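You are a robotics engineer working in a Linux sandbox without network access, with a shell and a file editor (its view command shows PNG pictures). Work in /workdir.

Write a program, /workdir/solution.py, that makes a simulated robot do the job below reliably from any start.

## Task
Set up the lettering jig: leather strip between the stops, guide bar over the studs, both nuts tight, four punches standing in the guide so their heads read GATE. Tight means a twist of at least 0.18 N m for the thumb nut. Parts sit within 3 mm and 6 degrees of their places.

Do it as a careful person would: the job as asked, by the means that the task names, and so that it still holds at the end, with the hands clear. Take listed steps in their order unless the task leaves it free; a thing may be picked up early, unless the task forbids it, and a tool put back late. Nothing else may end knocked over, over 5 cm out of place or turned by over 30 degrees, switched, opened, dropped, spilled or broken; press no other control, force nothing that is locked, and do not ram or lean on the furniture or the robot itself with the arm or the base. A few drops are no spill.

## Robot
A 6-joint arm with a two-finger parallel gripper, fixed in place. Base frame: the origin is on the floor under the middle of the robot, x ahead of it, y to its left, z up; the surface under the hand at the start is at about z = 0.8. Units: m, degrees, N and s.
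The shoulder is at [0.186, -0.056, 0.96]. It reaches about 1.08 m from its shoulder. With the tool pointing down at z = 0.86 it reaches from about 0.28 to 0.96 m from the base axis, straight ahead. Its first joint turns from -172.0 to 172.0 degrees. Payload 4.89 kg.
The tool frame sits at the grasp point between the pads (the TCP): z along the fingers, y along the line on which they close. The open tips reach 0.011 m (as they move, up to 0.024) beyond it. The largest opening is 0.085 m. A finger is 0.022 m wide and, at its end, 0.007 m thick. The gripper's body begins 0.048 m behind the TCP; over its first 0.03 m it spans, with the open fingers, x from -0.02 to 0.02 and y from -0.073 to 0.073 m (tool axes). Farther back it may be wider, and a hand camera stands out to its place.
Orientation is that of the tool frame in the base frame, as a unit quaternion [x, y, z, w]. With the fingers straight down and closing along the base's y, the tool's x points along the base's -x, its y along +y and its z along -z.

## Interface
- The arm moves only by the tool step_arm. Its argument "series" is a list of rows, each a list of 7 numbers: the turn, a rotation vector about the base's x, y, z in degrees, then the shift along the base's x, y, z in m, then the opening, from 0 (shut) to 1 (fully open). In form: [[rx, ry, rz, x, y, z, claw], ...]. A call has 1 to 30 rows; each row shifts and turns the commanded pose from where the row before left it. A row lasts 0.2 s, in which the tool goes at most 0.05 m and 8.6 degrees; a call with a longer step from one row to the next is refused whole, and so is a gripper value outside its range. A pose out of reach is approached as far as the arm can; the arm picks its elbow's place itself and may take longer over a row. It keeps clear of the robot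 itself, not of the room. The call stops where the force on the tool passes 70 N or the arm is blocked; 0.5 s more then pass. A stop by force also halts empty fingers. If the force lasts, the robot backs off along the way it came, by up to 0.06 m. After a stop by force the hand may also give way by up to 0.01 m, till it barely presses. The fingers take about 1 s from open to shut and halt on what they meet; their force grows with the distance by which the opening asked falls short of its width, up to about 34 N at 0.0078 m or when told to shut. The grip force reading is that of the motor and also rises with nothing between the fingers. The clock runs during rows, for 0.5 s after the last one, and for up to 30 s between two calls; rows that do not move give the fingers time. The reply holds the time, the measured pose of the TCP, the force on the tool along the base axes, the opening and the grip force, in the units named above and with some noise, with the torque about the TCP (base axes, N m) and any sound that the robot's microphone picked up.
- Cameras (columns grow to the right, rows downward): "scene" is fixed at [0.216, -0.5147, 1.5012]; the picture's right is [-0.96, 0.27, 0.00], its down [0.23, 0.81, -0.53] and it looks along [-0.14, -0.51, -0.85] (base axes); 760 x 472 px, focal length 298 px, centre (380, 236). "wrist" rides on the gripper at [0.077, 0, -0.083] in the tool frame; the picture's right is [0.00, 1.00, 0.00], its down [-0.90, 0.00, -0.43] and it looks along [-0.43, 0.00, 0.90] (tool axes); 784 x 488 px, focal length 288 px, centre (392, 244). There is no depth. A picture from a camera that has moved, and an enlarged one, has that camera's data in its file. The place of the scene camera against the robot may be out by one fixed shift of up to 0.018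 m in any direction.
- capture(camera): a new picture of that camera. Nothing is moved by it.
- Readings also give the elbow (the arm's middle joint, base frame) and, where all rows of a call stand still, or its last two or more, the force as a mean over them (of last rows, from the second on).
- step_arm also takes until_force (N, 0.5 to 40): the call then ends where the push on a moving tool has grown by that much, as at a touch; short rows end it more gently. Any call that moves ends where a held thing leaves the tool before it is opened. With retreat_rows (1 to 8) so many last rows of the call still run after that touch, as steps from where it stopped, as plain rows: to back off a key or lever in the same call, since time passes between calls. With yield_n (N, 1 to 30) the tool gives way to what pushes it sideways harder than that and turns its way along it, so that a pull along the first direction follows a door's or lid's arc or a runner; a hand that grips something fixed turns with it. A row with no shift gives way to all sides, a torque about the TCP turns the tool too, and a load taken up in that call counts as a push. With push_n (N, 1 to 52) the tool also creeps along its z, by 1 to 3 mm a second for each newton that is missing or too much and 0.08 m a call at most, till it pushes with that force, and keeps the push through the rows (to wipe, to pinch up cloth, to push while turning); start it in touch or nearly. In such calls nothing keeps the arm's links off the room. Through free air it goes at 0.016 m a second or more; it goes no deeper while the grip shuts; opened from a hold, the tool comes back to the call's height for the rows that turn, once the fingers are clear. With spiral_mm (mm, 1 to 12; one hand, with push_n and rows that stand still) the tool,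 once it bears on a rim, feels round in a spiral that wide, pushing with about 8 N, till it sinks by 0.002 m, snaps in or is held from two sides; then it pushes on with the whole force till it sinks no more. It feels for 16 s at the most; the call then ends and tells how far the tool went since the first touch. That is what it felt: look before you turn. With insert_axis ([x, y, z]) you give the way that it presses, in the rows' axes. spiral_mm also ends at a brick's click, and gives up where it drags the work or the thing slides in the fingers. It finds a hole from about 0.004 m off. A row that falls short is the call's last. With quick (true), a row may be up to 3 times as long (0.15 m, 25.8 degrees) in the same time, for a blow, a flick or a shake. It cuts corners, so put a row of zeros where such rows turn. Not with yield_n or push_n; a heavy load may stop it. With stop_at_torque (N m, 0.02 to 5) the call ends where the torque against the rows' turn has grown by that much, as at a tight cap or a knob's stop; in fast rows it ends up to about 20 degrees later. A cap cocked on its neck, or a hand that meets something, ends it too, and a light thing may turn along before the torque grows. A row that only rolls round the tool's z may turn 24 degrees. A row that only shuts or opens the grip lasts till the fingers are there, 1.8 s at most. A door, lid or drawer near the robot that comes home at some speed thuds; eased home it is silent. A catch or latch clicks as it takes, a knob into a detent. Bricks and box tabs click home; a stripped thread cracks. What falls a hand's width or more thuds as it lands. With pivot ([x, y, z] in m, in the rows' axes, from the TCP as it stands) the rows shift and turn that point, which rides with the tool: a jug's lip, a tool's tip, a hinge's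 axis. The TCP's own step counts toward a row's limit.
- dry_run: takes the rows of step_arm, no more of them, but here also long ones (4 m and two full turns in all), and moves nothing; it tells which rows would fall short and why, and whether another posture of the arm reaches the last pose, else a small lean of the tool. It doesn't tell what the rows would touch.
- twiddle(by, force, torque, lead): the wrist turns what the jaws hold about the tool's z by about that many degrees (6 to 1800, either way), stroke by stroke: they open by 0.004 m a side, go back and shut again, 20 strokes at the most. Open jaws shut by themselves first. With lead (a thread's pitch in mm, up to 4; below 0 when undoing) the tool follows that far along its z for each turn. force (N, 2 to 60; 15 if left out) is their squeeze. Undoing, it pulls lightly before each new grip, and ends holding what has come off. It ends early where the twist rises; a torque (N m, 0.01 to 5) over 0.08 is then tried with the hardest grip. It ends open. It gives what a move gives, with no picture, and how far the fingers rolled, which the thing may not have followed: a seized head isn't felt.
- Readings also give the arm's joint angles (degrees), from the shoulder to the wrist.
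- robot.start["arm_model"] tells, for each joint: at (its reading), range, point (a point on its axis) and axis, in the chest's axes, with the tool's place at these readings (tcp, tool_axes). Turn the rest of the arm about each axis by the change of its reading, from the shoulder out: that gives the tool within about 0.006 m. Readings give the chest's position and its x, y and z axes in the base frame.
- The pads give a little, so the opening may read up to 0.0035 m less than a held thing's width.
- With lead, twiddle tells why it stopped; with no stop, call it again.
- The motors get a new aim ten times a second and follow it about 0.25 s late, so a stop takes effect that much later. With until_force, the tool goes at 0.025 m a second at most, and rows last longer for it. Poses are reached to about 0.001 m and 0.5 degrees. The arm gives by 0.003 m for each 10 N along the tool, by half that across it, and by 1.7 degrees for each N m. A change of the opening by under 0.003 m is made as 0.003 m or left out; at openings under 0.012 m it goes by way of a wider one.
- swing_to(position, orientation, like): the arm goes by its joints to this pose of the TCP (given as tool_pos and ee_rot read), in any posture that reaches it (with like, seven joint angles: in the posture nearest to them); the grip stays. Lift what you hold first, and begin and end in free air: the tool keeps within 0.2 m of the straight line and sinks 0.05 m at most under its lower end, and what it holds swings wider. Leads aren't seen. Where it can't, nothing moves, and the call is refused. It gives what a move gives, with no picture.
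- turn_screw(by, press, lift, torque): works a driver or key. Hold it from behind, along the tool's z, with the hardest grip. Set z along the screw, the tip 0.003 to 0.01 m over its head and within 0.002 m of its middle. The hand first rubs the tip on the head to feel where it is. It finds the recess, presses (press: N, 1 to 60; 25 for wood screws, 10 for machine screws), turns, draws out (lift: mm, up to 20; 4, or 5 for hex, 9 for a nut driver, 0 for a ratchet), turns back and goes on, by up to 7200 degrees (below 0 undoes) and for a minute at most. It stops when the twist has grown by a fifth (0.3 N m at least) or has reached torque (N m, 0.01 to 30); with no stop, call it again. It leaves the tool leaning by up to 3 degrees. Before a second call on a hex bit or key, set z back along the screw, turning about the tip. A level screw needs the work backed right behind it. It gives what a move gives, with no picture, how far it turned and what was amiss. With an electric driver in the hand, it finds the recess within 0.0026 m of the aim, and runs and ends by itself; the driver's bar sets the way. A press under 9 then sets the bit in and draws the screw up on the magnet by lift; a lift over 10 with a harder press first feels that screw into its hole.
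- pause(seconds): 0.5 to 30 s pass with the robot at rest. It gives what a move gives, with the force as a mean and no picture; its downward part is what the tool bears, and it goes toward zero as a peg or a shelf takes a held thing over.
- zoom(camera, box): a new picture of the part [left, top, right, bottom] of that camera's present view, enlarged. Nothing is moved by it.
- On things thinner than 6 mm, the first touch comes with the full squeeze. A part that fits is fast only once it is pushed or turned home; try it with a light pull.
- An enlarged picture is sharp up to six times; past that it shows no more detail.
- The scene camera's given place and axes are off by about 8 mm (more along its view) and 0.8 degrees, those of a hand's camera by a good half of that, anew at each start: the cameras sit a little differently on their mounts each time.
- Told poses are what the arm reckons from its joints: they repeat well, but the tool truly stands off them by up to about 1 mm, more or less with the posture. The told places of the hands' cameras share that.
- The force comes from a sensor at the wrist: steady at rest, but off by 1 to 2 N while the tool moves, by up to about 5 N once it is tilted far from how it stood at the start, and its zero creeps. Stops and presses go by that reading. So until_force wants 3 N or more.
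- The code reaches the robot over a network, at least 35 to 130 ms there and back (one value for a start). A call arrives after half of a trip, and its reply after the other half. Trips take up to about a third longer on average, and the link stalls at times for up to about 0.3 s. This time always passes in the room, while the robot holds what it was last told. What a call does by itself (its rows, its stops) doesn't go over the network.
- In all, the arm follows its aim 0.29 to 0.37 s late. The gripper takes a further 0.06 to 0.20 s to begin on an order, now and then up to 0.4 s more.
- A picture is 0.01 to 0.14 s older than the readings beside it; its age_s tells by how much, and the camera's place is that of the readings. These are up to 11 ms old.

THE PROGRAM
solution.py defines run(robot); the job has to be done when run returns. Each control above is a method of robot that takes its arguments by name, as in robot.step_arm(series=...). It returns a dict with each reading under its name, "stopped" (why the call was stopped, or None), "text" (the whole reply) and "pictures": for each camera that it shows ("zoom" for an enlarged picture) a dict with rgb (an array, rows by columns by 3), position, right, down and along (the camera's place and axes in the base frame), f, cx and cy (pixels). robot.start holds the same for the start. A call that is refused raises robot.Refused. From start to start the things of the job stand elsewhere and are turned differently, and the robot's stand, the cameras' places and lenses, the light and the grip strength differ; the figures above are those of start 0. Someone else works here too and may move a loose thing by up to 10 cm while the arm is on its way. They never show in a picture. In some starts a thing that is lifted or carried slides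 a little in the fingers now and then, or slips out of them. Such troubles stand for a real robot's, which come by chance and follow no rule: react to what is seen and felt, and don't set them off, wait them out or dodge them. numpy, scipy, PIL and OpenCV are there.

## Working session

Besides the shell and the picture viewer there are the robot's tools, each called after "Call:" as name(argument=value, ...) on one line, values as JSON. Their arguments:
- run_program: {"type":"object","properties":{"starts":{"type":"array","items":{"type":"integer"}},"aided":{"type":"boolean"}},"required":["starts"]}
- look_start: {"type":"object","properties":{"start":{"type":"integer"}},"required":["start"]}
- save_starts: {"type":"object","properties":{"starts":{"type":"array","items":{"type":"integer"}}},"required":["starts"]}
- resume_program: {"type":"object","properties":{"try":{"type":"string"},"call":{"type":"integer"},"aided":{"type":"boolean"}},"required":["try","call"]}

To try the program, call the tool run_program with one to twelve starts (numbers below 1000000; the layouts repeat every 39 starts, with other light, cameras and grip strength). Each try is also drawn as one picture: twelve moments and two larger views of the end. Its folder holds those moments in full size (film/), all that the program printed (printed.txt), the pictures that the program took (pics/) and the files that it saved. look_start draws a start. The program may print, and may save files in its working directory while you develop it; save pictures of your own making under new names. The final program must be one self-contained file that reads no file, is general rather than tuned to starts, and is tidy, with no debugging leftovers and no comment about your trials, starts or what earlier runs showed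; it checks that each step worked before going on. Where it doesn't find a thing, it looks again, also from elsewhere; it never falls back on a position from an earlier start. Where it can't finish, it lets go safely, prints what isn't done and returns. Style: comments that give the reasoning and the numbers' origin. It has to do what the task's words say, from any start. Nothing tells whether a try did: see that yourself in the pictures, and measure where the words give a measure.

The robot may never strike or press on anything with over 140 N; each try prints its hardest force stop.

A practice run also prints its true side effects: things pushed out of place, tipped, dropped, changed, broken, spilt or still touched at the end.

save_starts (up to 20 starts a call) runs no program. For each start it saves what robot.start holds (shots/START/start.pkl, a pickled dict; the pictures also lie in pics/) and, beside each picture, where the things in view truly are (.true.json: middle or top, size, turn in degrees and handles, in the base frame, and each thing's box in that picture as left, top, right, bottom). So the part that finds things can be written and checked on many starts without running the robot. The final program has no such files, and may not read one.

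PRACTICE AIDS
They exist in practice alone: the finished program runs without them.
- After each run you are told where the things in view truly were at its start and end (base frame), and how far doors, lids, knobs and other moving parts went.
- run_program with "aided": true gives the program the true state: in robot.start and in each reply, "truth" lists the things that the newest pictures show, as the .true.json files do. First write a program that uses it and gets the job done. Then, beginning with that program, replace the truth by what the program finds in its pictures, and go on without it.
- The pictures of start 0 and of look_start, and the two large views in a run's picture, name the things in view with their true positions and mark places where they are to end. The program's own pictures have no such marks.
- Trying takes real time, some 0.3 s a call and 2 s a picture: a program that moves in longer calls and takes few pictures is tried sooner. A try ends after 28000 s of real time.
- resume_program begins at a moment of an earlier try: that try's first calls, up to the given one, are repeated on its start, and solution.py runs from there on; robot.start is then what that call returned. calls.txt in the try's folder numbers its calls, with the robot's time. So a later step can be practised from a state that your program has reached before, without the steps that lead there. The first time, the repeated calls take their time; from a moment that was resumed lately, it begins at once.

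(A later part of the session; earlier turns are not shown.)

View /workdir/v/scene_0.png

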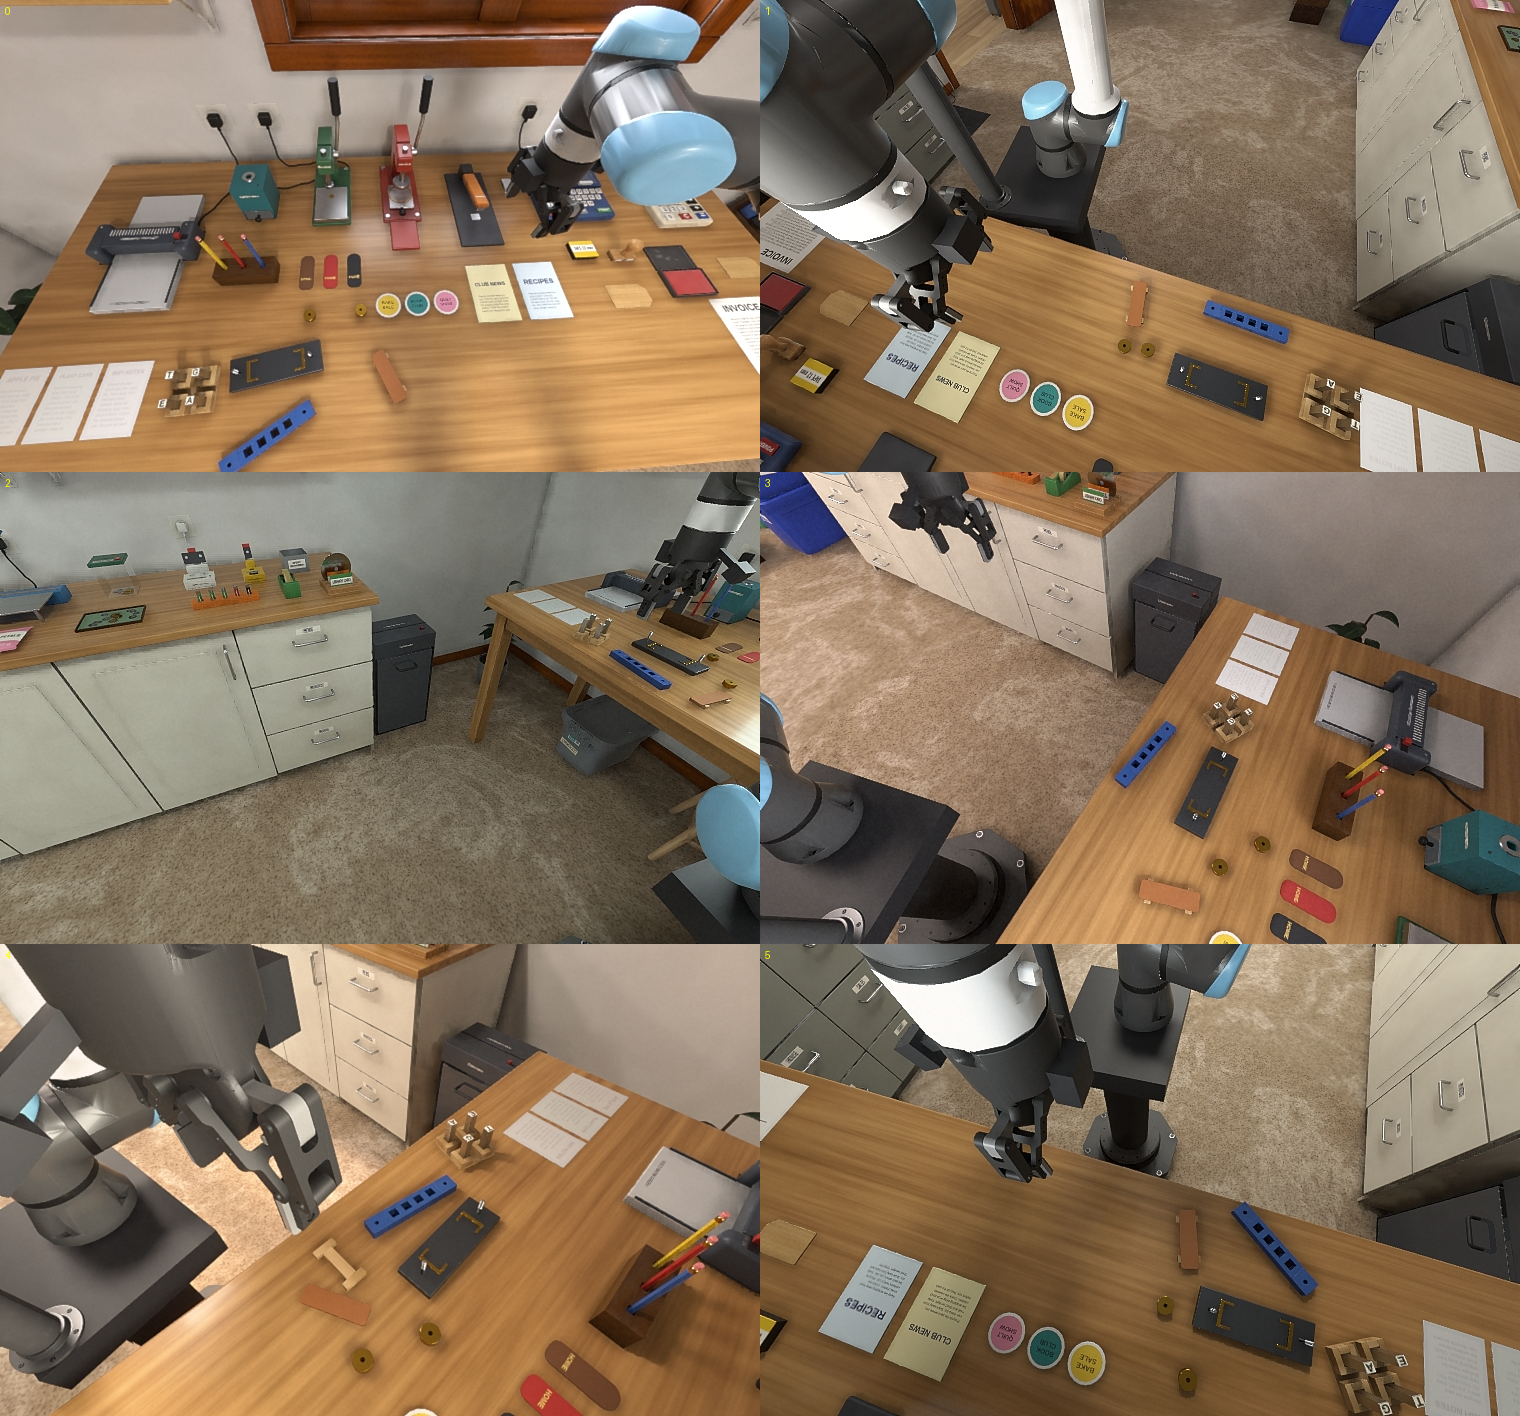

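View /workdir/v/scene_6.png

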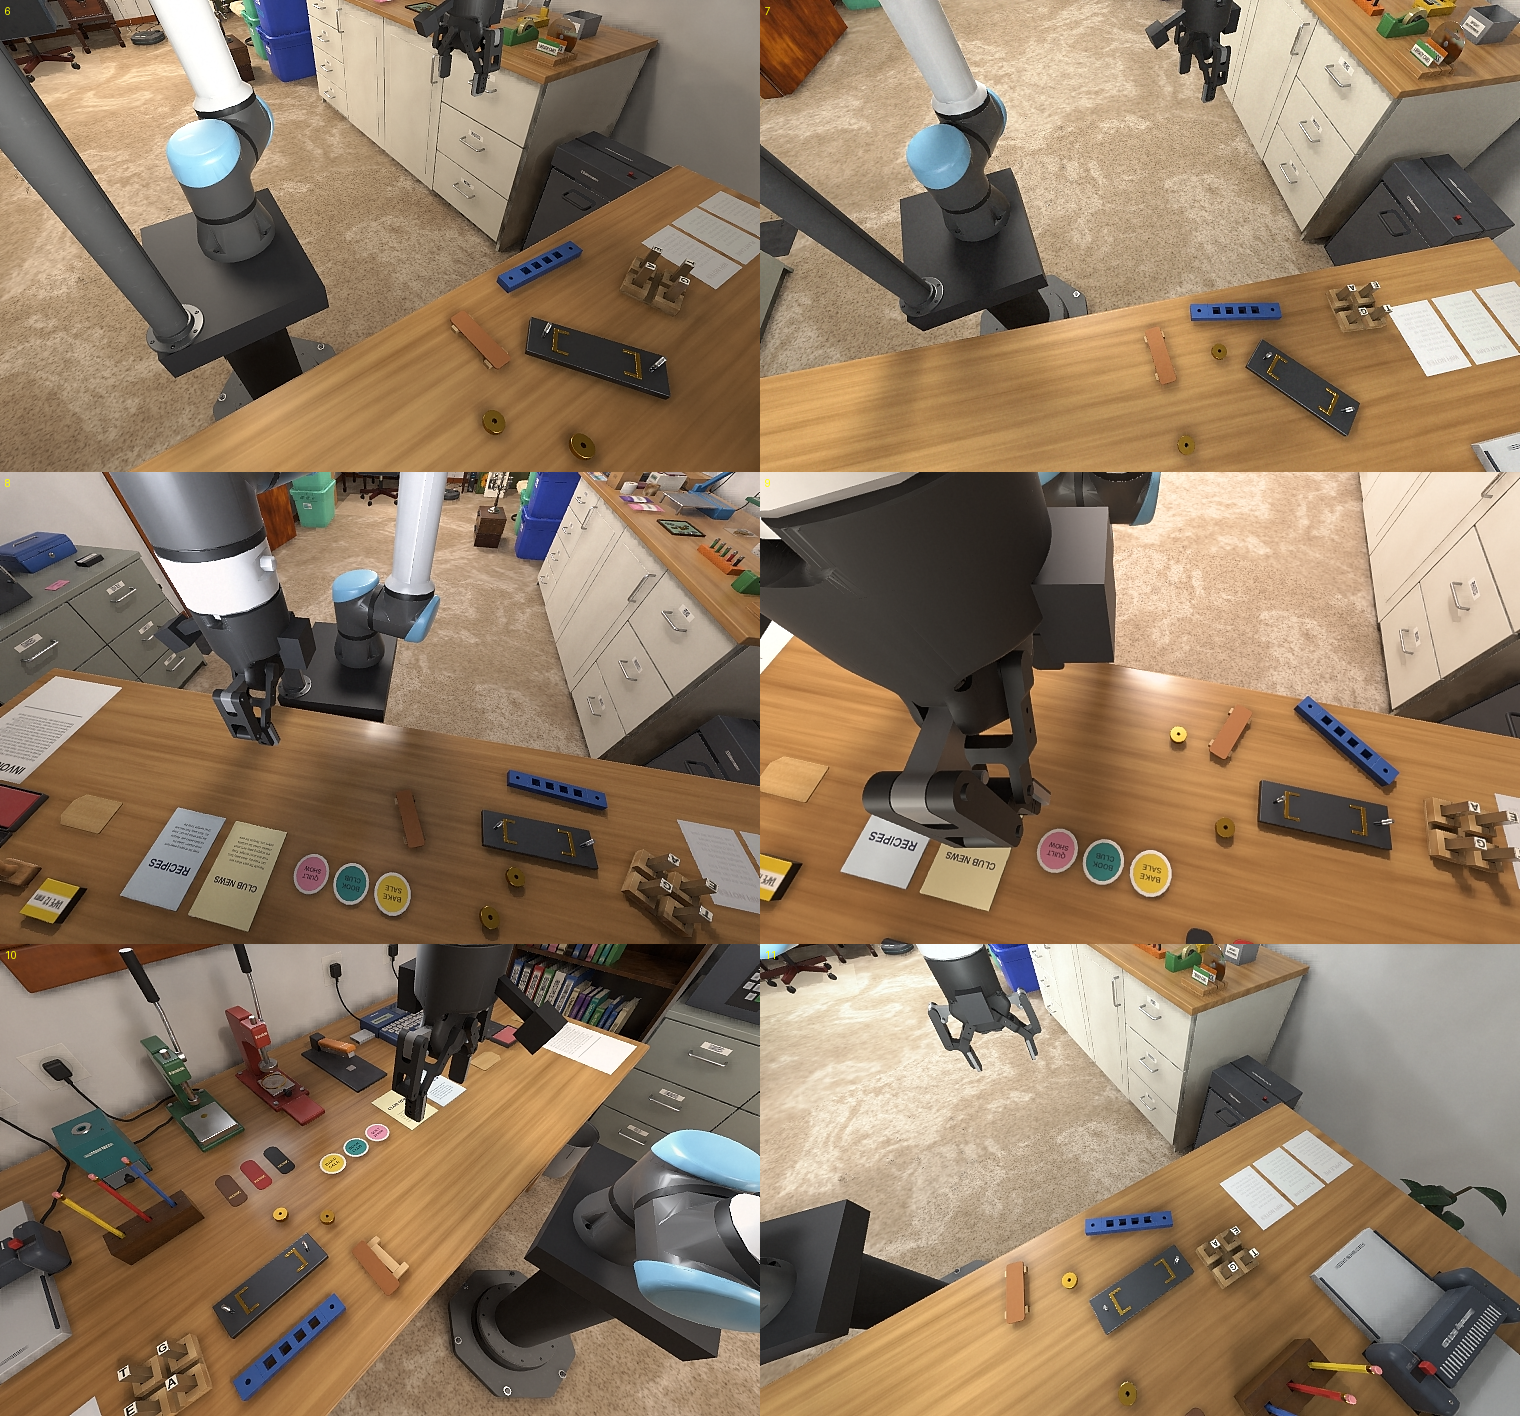

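View /workdir/v/scene_12.png

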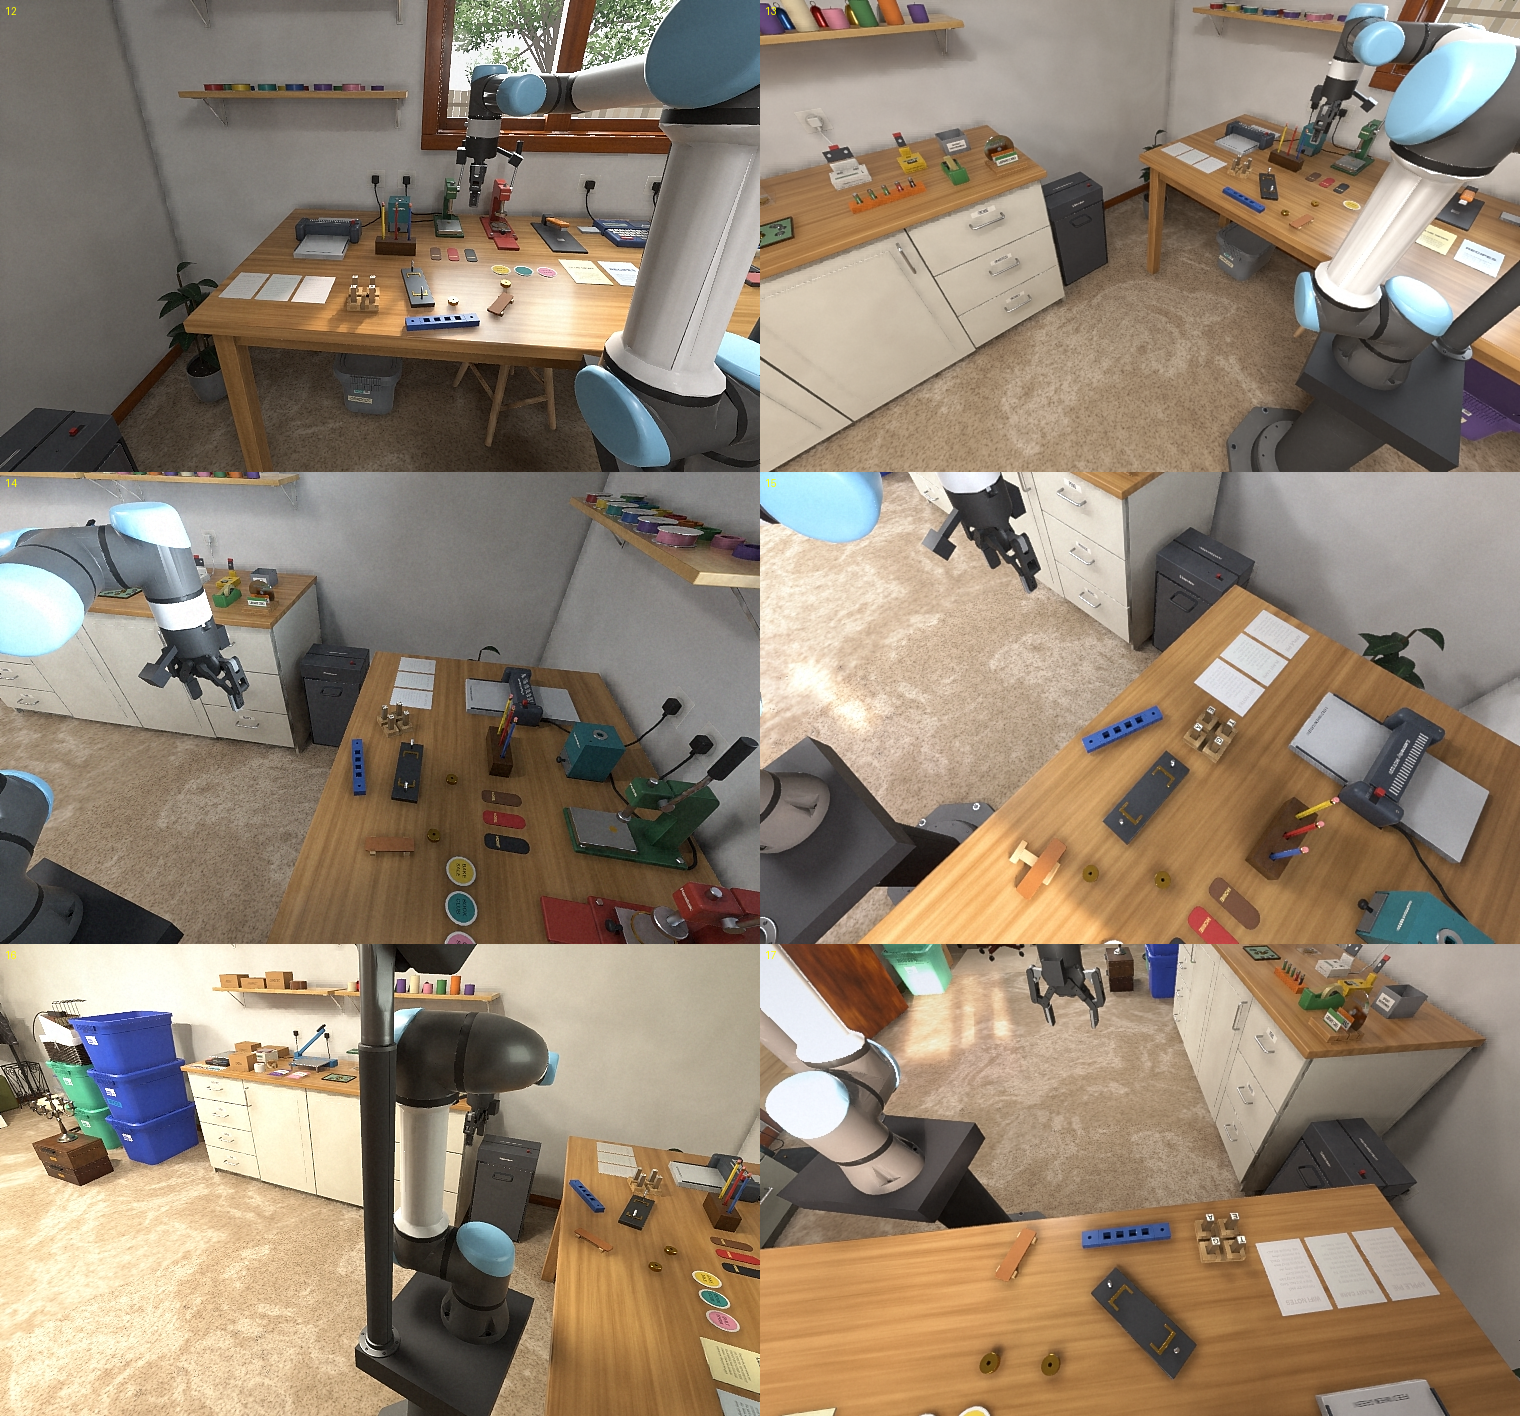

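```bash
cd /workdir; cat > solution.py <<'E'
import numpy as np, pickle
from scipy.spatial.transform import Rotation as Rot
def down(yaw):
    # tool x points along yaw
    c,s=np.cos(np.radians(yaw)),np.sin(np.radians(yaw))
    return np.array([[c,s,0],[s,-c,0],[0,0,-1.]])
def run(robot):
    st=robot.start
    print(st.keys())
    th=st['truth']
    print(th)
    def get(n): return [t for t in (th if isinstance(th,list) else th['things']) if t['name']==n]
    cur={'r':st}
    def move(p,R,g=1):
        r=cur['r']
        p0=np.array(r['tool_pos']);R0=Rot.from_quat(r['ee_rot'])
        dv=(Rot.from_matrix(R)*R0.inv()).as_rotvec(degrees=True)
        dp=np.array(p)-p0
        n=int(max(1,np.ceil(np.linalg.norm(dp)/0.045),np.ceil(np.linalg.norm(dv)/8)))
        rows=[list(dv/n)+list(dp/n)+[g]]*n
        cur['r']=robot.step_arm(series=rows)
        print(cur['r']['text'])
        print(cur['r'].keys(), cur['r'].get('pictures',{}).keys())
    def look(target,yaw,dist,tilt=0):
        R=down(yaw)
        R=R@Rot.from_euler('y',tilt,degrees=True).as_matrix()
        cam=np.array([.077,0,-.083]);al=np.array([-.43,0,.903])
        p=np.array(target)-R@(cam+al*dist)
        move(p,R)
    for n,d in [('lettering jig',.25),('leather strip',.22),('guide bar',.22),('thumb nut',.2),('letter punch',.22)]:
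        t=get(n)
        c=np.mean([x['centre'] for x in t],0) if n=='letter punch' else t[0]['centre']
        look(c,90,d)
        r=robot.zoom(camera='wrist',box=[392-131,244-81,392+131,244+81])
        print(r['text']); print({k:(v if k!='rgb' else v.shape) for k,v in r['pictures']['zoom'].items()})
        r=robot.zoom(camera='wrist',box=[392-65,244-41,392+65,244+41])
E
```

```text
(no output)
```

Call:
run_program(starts=[0], aided=true)

```text
start 0: the program ran to its end; ended at 16 s after 15 calls; force stops 0; side effects: none; picture: runs/004_start0/film.png
truly, at the start (base frame, m): lettering jig middle [0.377, -0.684, 0.826], turned -2.0 degrees; leather strip middle [0.154, -0.602, 0.812], turned -76.0 degrees; guide bar middle [0.401, -0.559, 0.809], turned -161.0 degrees; letter punch middle [0.515, -0.699, 0.835], turned 171.0 degrees; letter punch middle [0.522, -0.651, 0.835], turned 171.0 degrees; letter punch middle [0.562, -0.706, 0.835], turned 171.0 degrees; letter punch middle [0.57, -0.659, 0.835], turned 171.0 degrees; thumb nut middle [0.294, -0.773, 0.808], turned -58.0 degrees; thumb nut middle [0.178, -0.754, 0.808], turned -29.0 degrees; booklet middle [-0.148, -0.718, 0.802], turned 168.0 degrees; badge blank middle [-0.026, -0.723, 0.803], turned 168.0 degrees; booklet middle [-0.27, -0.694, 0.802], turned 168.0 degrees; badge blank middle [0.042, -0.737, 0.803], turned 168.0 degrees; badge press lever middle [-0.057, -1.085, 1.073], turned to -0.0 degrees (shut 0.0, open 75.0); booklet stapler arm middle [-0.215, -0.997, 0.85], turned to -0.0 degrees (shut 0.0, open 13.0); badge press ram middle [-0.013, -1.057, 0.907], slid to -0.0 (shut 0.0, open 0.041)
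truly, at the end (base frame, m): lettering jig middle [0.377, -0.684, 0.826], turned -2.0 degrees; leather strip middle [0.154, -0.602, 0.812], turned -76.0 degrees; guide bar middle [0.401, -0.559, 0.809], turned -161.0 degrees; letter punch middle [0.515, -0.699, 0.835], turned 171.0 degrees; letter punch middle [0.522, -0.651, 0.835], turned 171.0 degrees; letter punch middle [0.562, -0.706, 0.835], turned 171.0 degrees; letter punch middle [0.57, -0.659, 0.835], turned 171.0 degrees; thumb nut middle [0.294, -0.773, 0.808], turned -58.0 degrees; thumb nut middle [0.178, -0.754, 0.808], turned -29.0 degrees; punch rack middle [0.542, -0.679, 0.81], turned 171.0 degrees; laminating pouch middle [0.692, -0.706, 0.8], turned 168.0 degrees; pencil middle [0.468, -0.926, 0.895], turned -12.0 degrees; pencil middle [0.424, -0.917, 0.895], turned -12.0 degrees; pencil middle [0.38, -0.908, 0.895], turned -12.0 degrees; laminating pouch middle [0.795, -0.727, 0.8], turned 168.0 degrees; pencil stand middle [0.424, -0.917, 0.825], turned 168.0 degrees
truly, parts that move: badge press lever turns from 0 (shut) to 75 (open) degrees: -0 at the start, -0 to -0 on the way, -0 at the end; booklet stapler arm turns from 0 (shut) to 13 (open) degrees: -0 at the start, -0 to -0 on the way, -0 at the end; badge press ram slides from 0 (shut) to 41 (open) mm: -0 at the start, -0 to -0 on the way, -0 at the end
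opped', 'text', 'clock', 'tool_pos', 'ee_rot', 'force', 'moment', 'grip_width', 'grasp_force', 'joint angles', 'elbow', "joints allow a turn about the tool's z of", 'chest position', 'chest axes', 'truth', 'pictures']) dict_keys([])
2.99 times; it has an f, cx and cy of its own
{'position': array([ 0.4003, -0.4661,  1.0074]), 'right': array([ 1.    , -0.0066,  0.0017]), 'down': array([-0.0067, -0.9045,  0.4264]), 'along': array([-0.0013, -0.4264, -0.9046]), 'f': 862.7, 'cx': 392.0, 'cy': 244.0, 'age_s': 0.031, 'rgb': (488, 784, 3)}
clock: 13.0
tool_pos: [0.2943, -0.7642, 0.9062]
ee_rot: [0.706, 0.708, 0.001, -0.001]
force: [0.0, 0.4, 0.2]
moment: [-0.06, 0.0, 0.0]
grip_width: 0.085
grasp_force: 0.0
joint angles: [-82.6, 46.8, 0.0, 58.4, 105.1, 90.0, 7.2]
elbow: [0.107, -0.3059, 1.251]
joints allow a turn about the tool's z of: [160.0, -180.0]
chest position: [-0.0, 0.0, 0.9601]
chest axes: [[1.0, 0.0, 0.0], [0.0, 1.0, 0.0], [0.0, 0.0, 1.0]]
dict_keys(['stopped', 'text', 'clock', 'tool_pos', 'ee_rot', 'force', 'moment', 'grip_width', 'grasp_force', 'joint angles', 'elbow', "joints allow a turn about the tool's z of", 'chest position', 'chest axes', 'truth', 'pictures']) dict_keys([])
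2.99 times; it has an f, cx and cy of its own
{'position': array([ 0.2937, -0.6876,  0.9885]), 'right': array([ 1.0e+00,  2.9e-03, -8.0e-04]), 'down': array([ 0.003 , -0.9029,  0.4299]), 'along': array([ 6.000e-04, -4.299e-01, -9.029e-01]), 'f': 862.7, 'cx': 392.0, 'cy': 244.0, 'age_s': 0.032, 'rgb': (488, 784, 3)}
clock: 16.2
tool_pos: [0.5412, -0.6616, 0.9507]
ee_rot: [0.706, 0.708, 0.0, 0.0]
force: [-0.3, 0.5, 0.5]
moment: [-0.08, -0.04, 0.01]
grip_width: 0.085
grasp_force: 0.0
joint angles: [-63.4, 48.5, 0.0, 48.7, 97.1, 89.9, 26.4]
elbow: [0.209, -0.2809, 1.2419]
joints allow a turn about the tool's z of: [140.0, -200.0]
chest position: [-0.0, 0.0, 0.9601]
chest axes: [[1.0, 0.0, 0.0], [0.0, 1.0, 0.0], [0.0, 0.0, 1.0]]
dict_keys(['stopped', 'text', 'clock', 'tool_pos', 'ee_rot', 'force', 'moment', 'grip_width', 'grasp_force', 'joint angles', 'elbow', "joints allow a turn about the tool's z of", 'chest position', 'chest axes', 'truth', 'pictures']) dict_keys([])
2.99 times; it has an f, cx and cy of its own
{'position': array([ 0.5407, -0.5851,  1.0332]), 'right': array([ 1.0e+00,  2.5e-03, -2.0e-04]), 'down': array([ 0.0023, -0.9027,  0.4303]), 'along': array([ 9.000e-04, -4.303e-01, -9.027e-01]), 'f': 862.7, 'cx': 392.0, 'cy': 244.0, 'age_s': 0.021, 'rgb': (488, 784, 3)}
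```

```bash
cd /workdir; ls runs/004_start0 runs/004_start0/*/; cat runs/004_start0/calls.txt; head -c 1500 runs/004_start0/printed.txt
```

```text
runs/004_start0:
calls.txt
film
film.png
pics
printed.txt
solution.py

runs/004_start0/film/:
00_0s.png
01_0s.png
02_7s.png
03_7s.png
04_7s.png
05_7s.png
06_13s.png
07_13s.png
08_13s.png
09_13s.png
10_16s.png
11_16s.png

runs/004_start0/pics/:
000_scene.json
000_scene.png
000_wrist.json
000_wrist.png
002_zoom.json
002_zoom.png
003_zoom.json
003_zoom.png
006_zoom.json
006_zoom.png
007_zoom.json
007_zoom.png
009_zoom.json
009_zoom.png
010_zoom.json
010_zoom.png
013_zoom.json
013_zoom.png
014_zoom.json
014_zoom.png
016_zoom.json
016_zoom.png
017_zoom.json
017_zoom.png
1 4.0 s step_arm
2 4.1 s zoom
3 4.2 s zoom
4 7.0 s step_arm
5 7.1 s zoom
6 7.2 s zoom
7 10.0 s step_arm
8 10.1 s zoom
9 10.2 s zoom
10 13.0 s step_arm
11 13.1 s zoom
12 13.2 s zoom
13 16.2 s step_arm
14 16.3 s zoom
15 16.4 s zoom
dict_keys(['stopped', 'text', 'clock', 'tool_pos', 'ee_rot', 'force', 'moment', 'grip_width', 'grasp_force', 'joint angles', 'elbow', 'chest position', 'chest axes', 'truth', 'pictures', 'arm_model'])
[{'name': 'lettering jig', 'centre': [0.377, -0.684, 0.826], 'size': [0.19, 0.064, 0.053], 'yaw': -2.0, 'tilt': 0, 'foot_top_z': [0.8, 0.853]}, {'name': 'leather strip', 'centre': [0.154, -0.602, 0.812], 'size': [0.105, 0.031, 0.004], 'yaw': -76.0, 'tilt': 0, 'foot_top_z': [0.81, 0.814]}, {'name': 'guide bar', 'centre': [0.401, -0.559, 0.809], 'size': [0.18, 0.03, 0.018], 'yaw': -161.0, 'tilt': 0, 'foot_top_z': [0.8, 0.818]}, {'name': 'letter punch', 'centre': [0.515, -0.699, 0.835], 'size': [0.014, 0.014, 0.06], 'yaw': 171.0, 'tilt': 0, 'foot_top_z': [0.805, 0.865]}, {'name': 'letter punch', 'centre': [0.522, -0.651, 0.835], 'size': [0.014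, 0.014, 0.06], 'yaw': 171.0, 'tilt': 0, 'foot_top_z': [0.805, 0.865]}, {'name': 'letter punch', 'centre': [0.562, -0.706, 0.835], 'size': [0.014, 0.014, 0.06], 'yaw': 171.0, 'tilt': 0, 'foot_top_z': [0.805, 0.865]}, {'name': 'letter punch', 'centre': [0.57, -0.659, 0.835], 'size': [0.014, 0.014, 0.06], 'yaw': 171.0, 'tilt': 0, 'foot_top_z': [0.805, 0.865]}, {'name': 'thumb nut', 'centre': [0.294, -0.773, 0.808], 'size': [0.028, 0.028, 0.016], 'yaw': -58.0, 'tilt': 0, 'foot_top_z': [0.8, 0.816]}, {'name': 'thumb nut', 'centre': [0.178, -0.754, 0.808], 'size': [0.028, 0.028, 0.016], 'yaw': -29.0, 'tilt': 0, 'foot_top_z': [0.8, 0.816]}, {'name':
```

View /workdir/runs/004_start0/film.png

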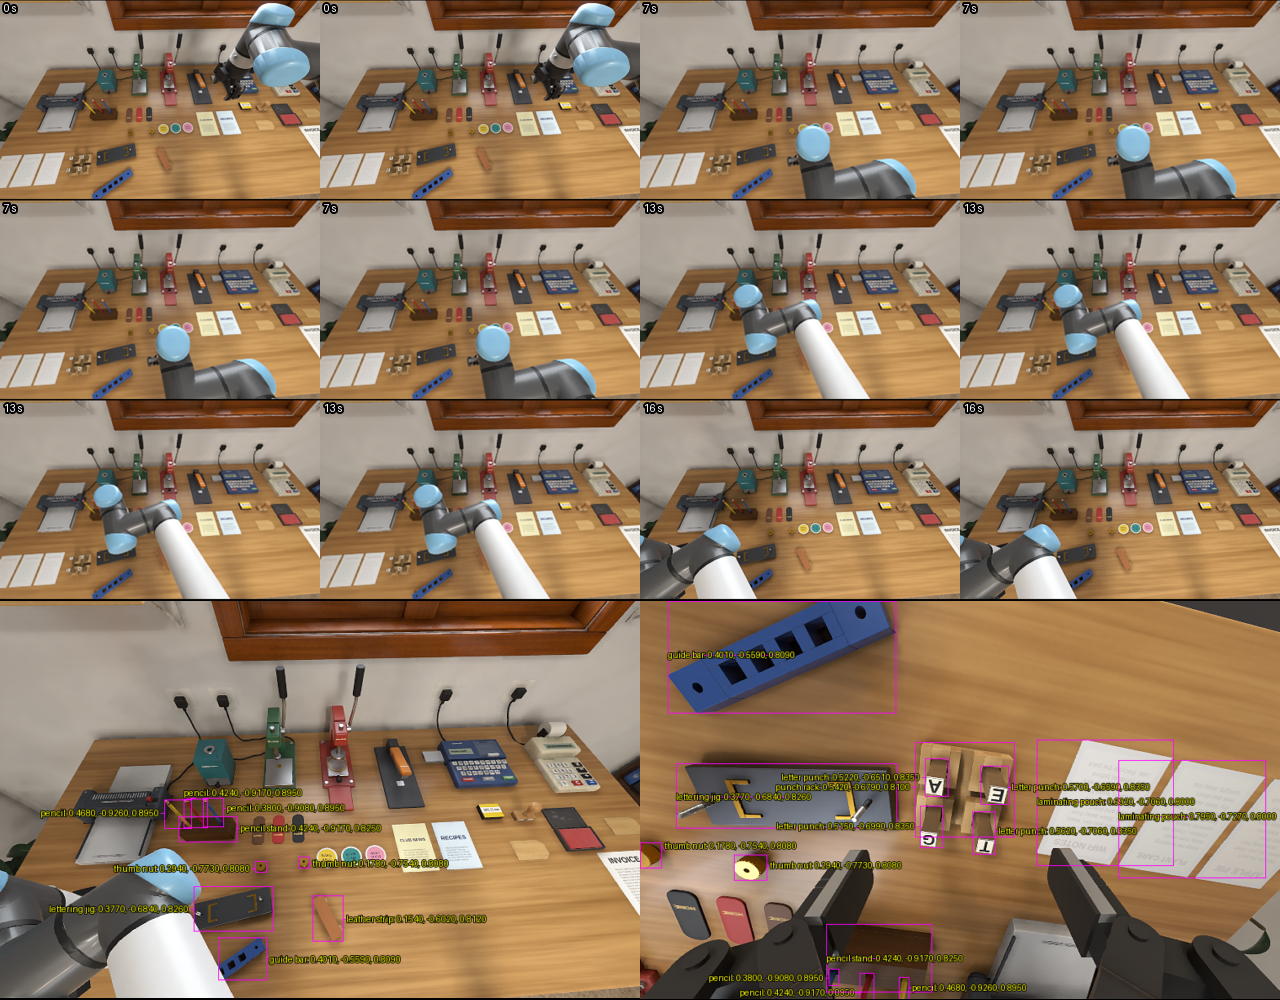

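```bash
cd /workdir; cat > mont.py <<'E'
import sys
from PIL import Image, ImageDraw
out=sys.argv[1]; cols=int(sys.argv[2]); sc=float(sys.argv[3]); fs=sys.argv[4:]
ims=[Image.open(f).convert('RGB') for f in fs]
w=int(max(i.width for i in ims)*sc);h=int(max(i.height for i in ims)*sc)
M=Image.new('RGB',(w*cols,h*((len(ims)+cols-1)//cols)))
for k,(i,f) in enumerate(zip(ims,fs)):
    i=i.resize((int(i.width*sc),int(i.height*sc)),Image.LANCZOS)
    ImageDraw.Draw(i).text((3,3),f.replace('runs/','').replace('pics/','')[-40:],fill=(255,255,0))
    M.paste(i,((k%cols)*w,(k//cols)*h))
M.save(out)
E
P=runs/004_start0/pics; python3 mont.py v/a.png 2 1 $P/002_zoom.png $P/006_zoom.png $P/009_zoom.png $P/014_zoom.png $P/016_zoom.png $P/003_zoom.png
```

```text
(no output)
```

View /workdir/v/a.png

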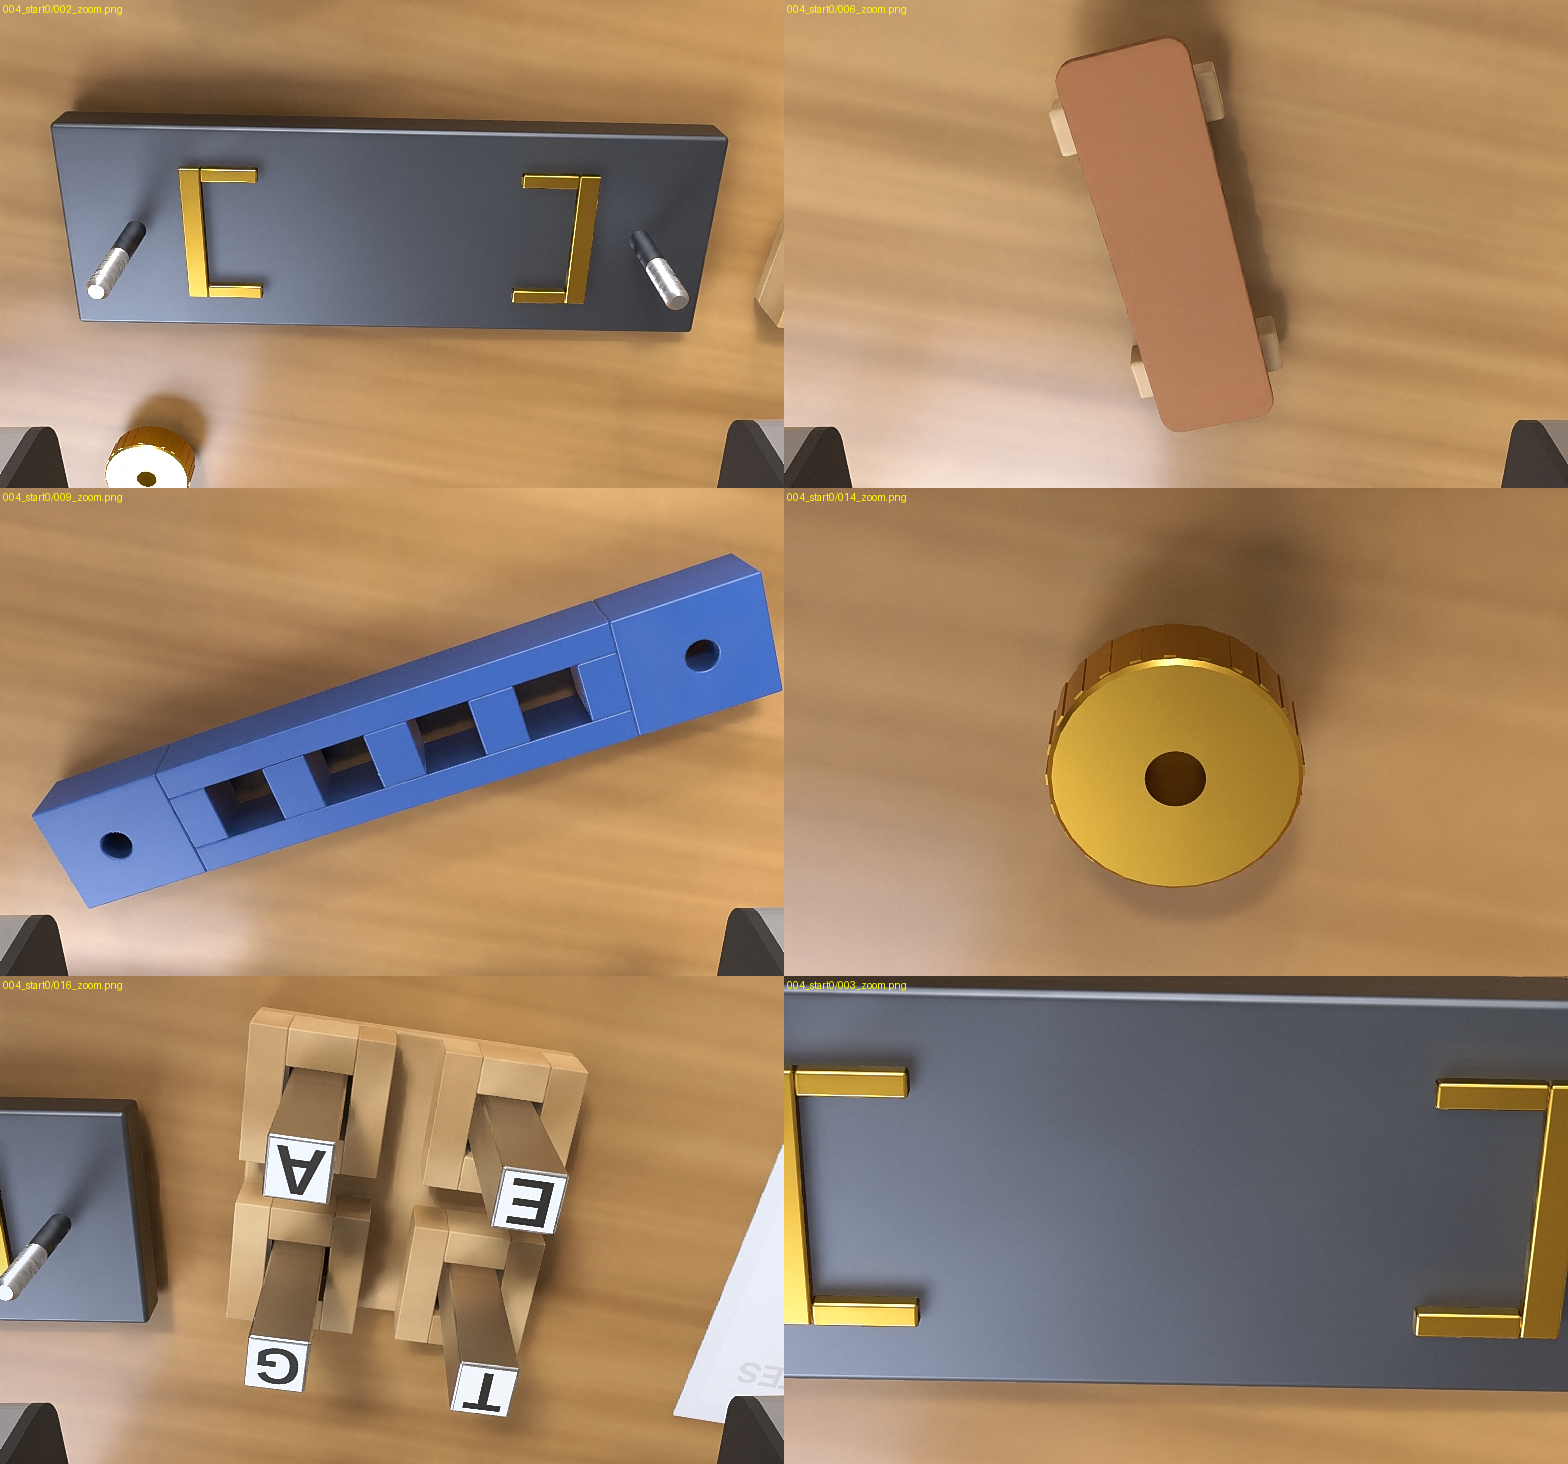

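```bash
cd /workdir; cat > dev0.py <<'E'
import numpy as np, pickle
from scipy.spatial.transform import Rotation as Rot
def down(yaw):
    c,s=np.cos(np.radians(yaw)),np.sin(np.radians(yaw))
    return np.array([[c,s,0],[s,-c,0],[0,0,-1.]])
class D:
    def __init__(s,robot):
        s.robot=robot; s.r=robot.start; s.g=1; s.log=[]
        s.th=robot.start['truth']
    def get(s,n): return [t for t in s.th if t['name']==n]
    def move(s,p,R,g=None,settle=2):
        if g is not None: s.g=g
        r=s.r
        p0=np.array(r['tool_pos']);R0=Rot.from_quat(r['ee_rot'])
        dv=(Rot.from_matrix(R)*R0.inv()).as_rotvec(degrees=True)
        dp=np.array(p)-p0
        n=int(max(1,np.ceil(np.linalg.norm(dp)/0.045),np.ceil(np.linalg.norm(dv)/8)))
        rows=[list(dv/n)+list(dp/n)+[s.g]]*n+[[0]*6+[s.g]]*settle
        s.r=s.robot.step_arm(series=rows)
        e=np.array(s.r['tool_pos'])-p
        print('move',np.round(e*1e3,2),np.round((Rot.from_quat(s.r['ee_rot'])*Rot.from_matrix(R).inv()).as_rotvec(degrees=True),2),s.r['stopped'],s.r['joint angles'])
    def look(s,target,yaw,dist,tilt=0):
        R=down(yaw)@Rot.from_euler('y',tilt,degrees=True).as_matrix()
        cam=np.array([.077,0,-.083]);al=np.array([-.43,0,.903])
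        s.move(np.array(target)-R@(cam+al*dist),R)
    def snap(s,tag,z=3,c=(392,244)):
        if z==1: r=s.robot.capture(camera='wrist'); p=r['pictures']['wrist']
        else:
            r=s.robot.zoom(camera='wrist',box=[c[0]-392/z,c[1]-244/z,c[0]+392/z,c[1]+244/z]); p=r['pictures']['zoom']
        s.log.append((tag,p,{k:v for k,v in s.r.items() if k not in('pictures','truth')}))
        return r
    def save(s): pickle.dump((s.th,s.log),open('log.pkl','wb'))
E
cat dev0.py > solution.py; cat >> solution.py <<'E'
def run(robot):
    d=D(robot)
    jig=d.get('lettering jig')[0]['centre']; bar=d.get('guide bar')[0]['centre']
    pc=np.mean([x['centre'] for x in d.get('letter punch')],0)
    d.look(jig,90,.45)
    r=d.snap('over',1); print(r.keys(), r['text'])
    for k in range(3):
        d.r=robot.step_arm(series=[[0]*6+[1]]); print(d.r['tool_pos'],d.r['ee_rot'],d.r['clock'])
    for k in range(4):
        d.r=robot.step_arm(series=[[0,0,0,.0003,0,0,1]]); print(d.r['tool_pos'],d.r['ee_rot'],d.r['clock'])
    for yaw,tilt in [(90,0),(90,20),(90,-25),(150,0),(190,0),(130,-20),(30,0),(0,0),(-40,0)]:
        d.look(jig,yaw,.27,tilt); r=d.snap('jig',3)
        print(r.keys())
    for yaw,tilt in [(-40,0),(20,0),(110,-25),(110,20),(190,0)]:
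        d.look(bar,yaw,.27,tilt); d.snap('bar',2.7)
    for yaw,tilt in [(170,0),(80,0),(80,20),(0,0)]:
        d.look(pc,yaw,.24,tilt); d.snap('rack',3)
    d.look(jig,90,.3)
    for g in [1,.6,.45,.35,.165,0]:
        d.r=robot.step_arm(series=[[0]*6+[g]]); print(g,d.r['grip_width'],d.r['grasp_force'],d.r['clock'])
        d.snap('fing',1)
    d.save()
E
```

```text
(no output)
```

Call:
run_program(starts=[0], aided=true)

```text
start 0: the program ran to its end; ended at 70 s after 58 calls; force stops 0; side effects: none; picture: runs/005_start0/film.png
truly, at the start (base frame, m): lettering jig middle [0.377, -0.684, 0.826], turned -2.0 degrees; leather strip middle [0.154, -0.602, 0.812], turned -76.0 degrees; guide bar middle [0.401, -0.559, 0.809], turned -161.0 degrees; letter punch middle [0.515, -0.699, 0.835], turned 171.0 degrees; letter punch middle [0.522, -0.651, 0.835], turned 171.0 degrees; letter punch middle [0.562, -0.706, 0.835], turned 171.0 degrees; letter punch middle [0.57, -0.659, 0.835], turned 171.0 degrees; thumb nut middle [0.294, -0.773, 0.808], turned -58.0 degrees; thumb nut middle [0.178, -0.754, 0.808], turned -29.0 degrees; booklet middle [-0.148, -0.718, 0.802], turned 168.0 degrees; badge blank middle [-0.026, -0.723, 0.803], turned 168.0 degrees; booklet middle [-0.27, -0.694, 0.802], turned 168.0 degrees; badge blank middle [0.042, -0.737, 0.803], turned 168.0 degrees; badge press lever middle [-0.057, -1.085, 1.073], turned to -0.0 degrees (shut 0.0, open 75.0); booklet stapler arm middle [-0.215, -0.997, 0.85], turned to -0.0 degrees (shut 0.0, open 13.0); badge press ram middle [-0.013, -1.057, 0.907], slid to -0.0 (shut 0.0, open 0.041)
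truly, at the end (base frame, m): lettering jig middle [0.377, -0.684, 0.826], turned -2.0 degrees; leather strip middle [0.154, -0.602, 0.812], turned -76.0 degrees; guide bar middle [0.401, -0.559, 0.809], turned -161.0 degrees; letter punch middle [0.515, -0.699, 0.835], turned 171.0 degrees; letter punch middle [0.522, -0.651, 0.835], turned 171.0 degrees; letter punch middle [0.562, -0.706, 0.835], turned 171.0 degrees; letter punch middle [0.57, -0.659, 0.835], turned 171.0 degrees; thumb nut middle [0.294, -0.773, 0.808], turned -58.0 degrees; thumb nut middle [0.178, -0.754, 0.808], turned -29.0 degrees; punch rack middle [0.542, -0.679, 0.81], turned 171.0 degrees; pencil middle [0.38, -0.908, 0.895], turned -12.0 degrees; wooden rest middle [0.154, -0.602, 0.805], turned -76.0 degrees; pencil middle [0.424, -0.917, 0.895], turned -12.0 degrees; pencil middle [0.468, -0.926, 0.895], turned -12.0 degrees; leather key fob middle [0.287, -0.889, 0.802], turned 168.0 degrees; pencil stand middle [0.424, -0.917, 0.825], turned 168.0 degrees
truly, parts that move: badge press lever turns from 0 (shut) to 75 (open) degrees: -0 at the start, -0 to -0 on the way, -0 at the end; booklet stapler arm turns from 0 (shut) to 13 (open) degrees: -0 at the start, -0 to -0 on the way, -0 at the end; badge press ram slides from 0 (shut) to 41 (open) mm: -0 at the start, -0 to -0 on the way, -0 at the end

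dict_keys(['stopped', 'text', '3.00 times; it has an f, cx and cy of its own', 'truth', 'pictures'])
move [-0.1  -0.3   0.98] [0.09 0.1  0.06] None [-69.9, 20.0, 0.0, 104.8, 148.2, 98.5, 18.2]
dict_keys(['stopped', 'text', '3.00 times; it has an f, cx and cy of its own', 'truth', 'pictures'])
move [-1.24  0.35 -0.51] [-0.39 -0.13 -0.13] None [-77.7, 32.1, 0.0, 71.5, 104.1, 89.9, -47.5]
dict_keys(['stopped', 'text', '3.00 times; it has an f, cx and cy of its own', 'truth', 'pictures'])
move [0.21 0.19 0.39] [0.1  0.12 0.1 ] None [-78.4, 35.8, 0.0, 65.3, 101.0, 90.0, -88.5]
dict_keys(['stopped', 'text', '3.00 times; it has an f, cx and cy of its own', 'truth', 'pictures'])
move [-0.03  0.32  0.56] [ 0.11 -0.12  0.07] None [-82.9, 19.0, 0.0, 101.5, 137.4, 79.1, -31.3]
dict_keys(['stopped', 'text', '3.00 times; it has an f, cx and cy of its own', 'truth', 'pictures'])
move [-0.36 -0.15 -0.71] [ 0.11  0.03 -0.09] None [-72.5, 36.8, 0.0, 63.7, 100.4, 90.0, 77.6]
dict_keys(['stopped', 'text', '3.00 times; it has an f, cx and cy of its own', 'truth', 'pictures'])
move [-0.2  -0.4  -0.11] [0.23 0.   0.34] None [-72.5, 39.9, 0.0, 58.5, 98.2, 89.9, 107.2]
dict_keys(['stopped', 'text', '3.00 times; it has an f, cx and cy of its own', 'truth', 'pictures'])
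move [-0.35  0.43  0.09] [-0.11  0.04 -0.35] None [-73.7, 42.6, 0.0, 53.8, 96.5, 90.1, 146.6]
dict_keys(['stopped', 'text', '3.00 times; it has an f, cx and cy of its own', 'truth', 'pictures'])
move [-0.05  0.13 -0.11] [-0.15 -0.07  0.23] None [-68.7, 28.8, 0.0, 79.1, 108.1, 90.0, 151.1]
move [ 0.46 -0.37 -0.11] [-0.17  0.32 -0.19] None [-66.8, 25.3, 0.0, 84.4, 109.8, 90.3, 93.3]
move [0.76 0.14 0.38] [0.03 0.06 0.17] None [-70.5, 7.6, 0.0, 125.1, 157.6, 89.8, -0.6]
move [-0.44 -0.04 -0.28] [ 0.04  0.25 -0.28] None [-70.4, 37.9, 0.0, 60.9, 78.7, 90.2, -0.1]
move [ 0.61 -0.41 -0.01] [ 0.    0.   -0.02] None [-73.9, 22.4, 0.0, 88.6, 111.1, 90.0, -83.9]
move [ 0.35 -0.4  -0.02] [0.36 0.2  0.36] None [-65.4, 47.7, 0.0, 47.3, 94.7, 90.0, -55.7]
move [-0.5   0.35  0.28] [-0.12  0.5  -0.39] None [-62.7, 47.5, 0.0, 47.7, 95.1, 90.4, 37.7]
move [ 2.42 13.24 -0.02] [-5.75  0.76  0.14] None [-66.5, 69.3, 0.0, 3.6, 61.2, 82.1, 32.5]
move [-0.55  0.35 -0.02] [ 0.11 -0.11 -0.11] None [-62.3, 54.3, 0.0, 35.3, 89.6, 89.9, 117.8]
move [0.3 0.2 0. ] [ 0.08 -0.08 -0.16] None [-74.3, 29.5, 0.0, 71.3, 100.7, 89.8, 15.8]
1 0.085 0.1 62.2
0.6 0.0511 0.1 63.8
0.45 0.0382 0.2 65.7
0.35 0.0304 0.0 66.9
0.165 0.0144 0.0 68.3
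0 0.0 25.0 69.7
```

```bash
cd /workdir; head -14 runs/005_start0/printed.txt | cut -c1-250; ls runs/005_start0 . ; python3 - <<'E'
import pickle,glob
from PIL import Image
f=glob.glob('runs/005_start0/**/log.pkl',recursive=True)+glob.glob('log.pkl')
th,log=pickle.load(open(f[0],'rb'))
for i,(t,p,r) in enumerate(log):
    Image.fromarray(p['rgb']).save(f'v/l{i:02d}.png'); print(i,t,end='; ')
E
python3 mont.py v/a.png 2 1 v/l00.png v/l03.png v/l06.png v/l12.png v/l13.png v/l23.png
```

```text
move [0.8  0.1  0.05] [-0.08  0.24  0.16] None [-72.6, 20.0, 0.0, 65.3, 85.3, 90.2, 17.2]
dict_keys(['stopped', 'text', 'taken', 'truth', 'pictures']) taken
[0.3776, -0.5675, 1.1494] [0.705, 0.709, -0.002, -0.001] 4.7
[0.3776, -0.5675, 1.1494] [0.705, 0.709, -0.002, -0.001] 5.7
[0.3776, -0.5675, 1.1494] [0.705, 0.709, -0.002, -0.001] 6.6
[0.3776, -0.5675, 1.1494] [0.705, 0.709, -0.002, -0.001] 7.5
[0.3784, -0.5676, 1.1494] [0.705, 0.709, -0.002, -0.001] 8.4
[0.3783, -0.5677, 1.1493] [0.706, 0.708, -0.002, -0.001] 9.3
[0.3783, -0.5677, 1.1493] [0.706, 0.708, -0.002, -0.001] 10.2
move [ 0.2   0.3  -0.11] [ 0.08 -0.24 -0.32] None [-74.6, 31.9, 0.0, 71.7, 103.5, 89.7, 15.6]
dict_keys(['stopped', 'text', '3.00 times; it has an f, cx and cy of its own', 'truth', 'pictures'])
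move [ 0.3  -0.14 -0.18] [-0.04 -0.27  0.12] None [-77.2, 56.1, 0.0, 25.9, 62.6, 85.4, 11.9]
dict_keys(['stopped', 'text', '3.00 times; it has an f, cx and cy of its own', 'truth', 'pictures'])
move [-0.1  -0.3   0.98] [0.09 0.1  0.06] None [-69.9, 20.0, 0.0, 104.8, 148.2, 98.5, 18.2]
.:
dev0.py
mont.py
pics
runs
sheet.py
shots
solution.py
start0
tab.py
v

runs/005_start0:
calls.txt
film
film.png
log.pkl
pics
printed.txt
solution.py
0 over; 1 jig; 2 jig; 3 jig; 4 jig; 5 jig; 6 jig; 7 jig; 8 jig; 9 jig; 10 bar; 11 bar; 12 bar; 13 bar; 14 bar; 15 rack; 16 rack; 17 rack; 18 rack; 19 fing; 20 fing; 21 fing; 22 fing; 23 fing; 24 fing; 
```

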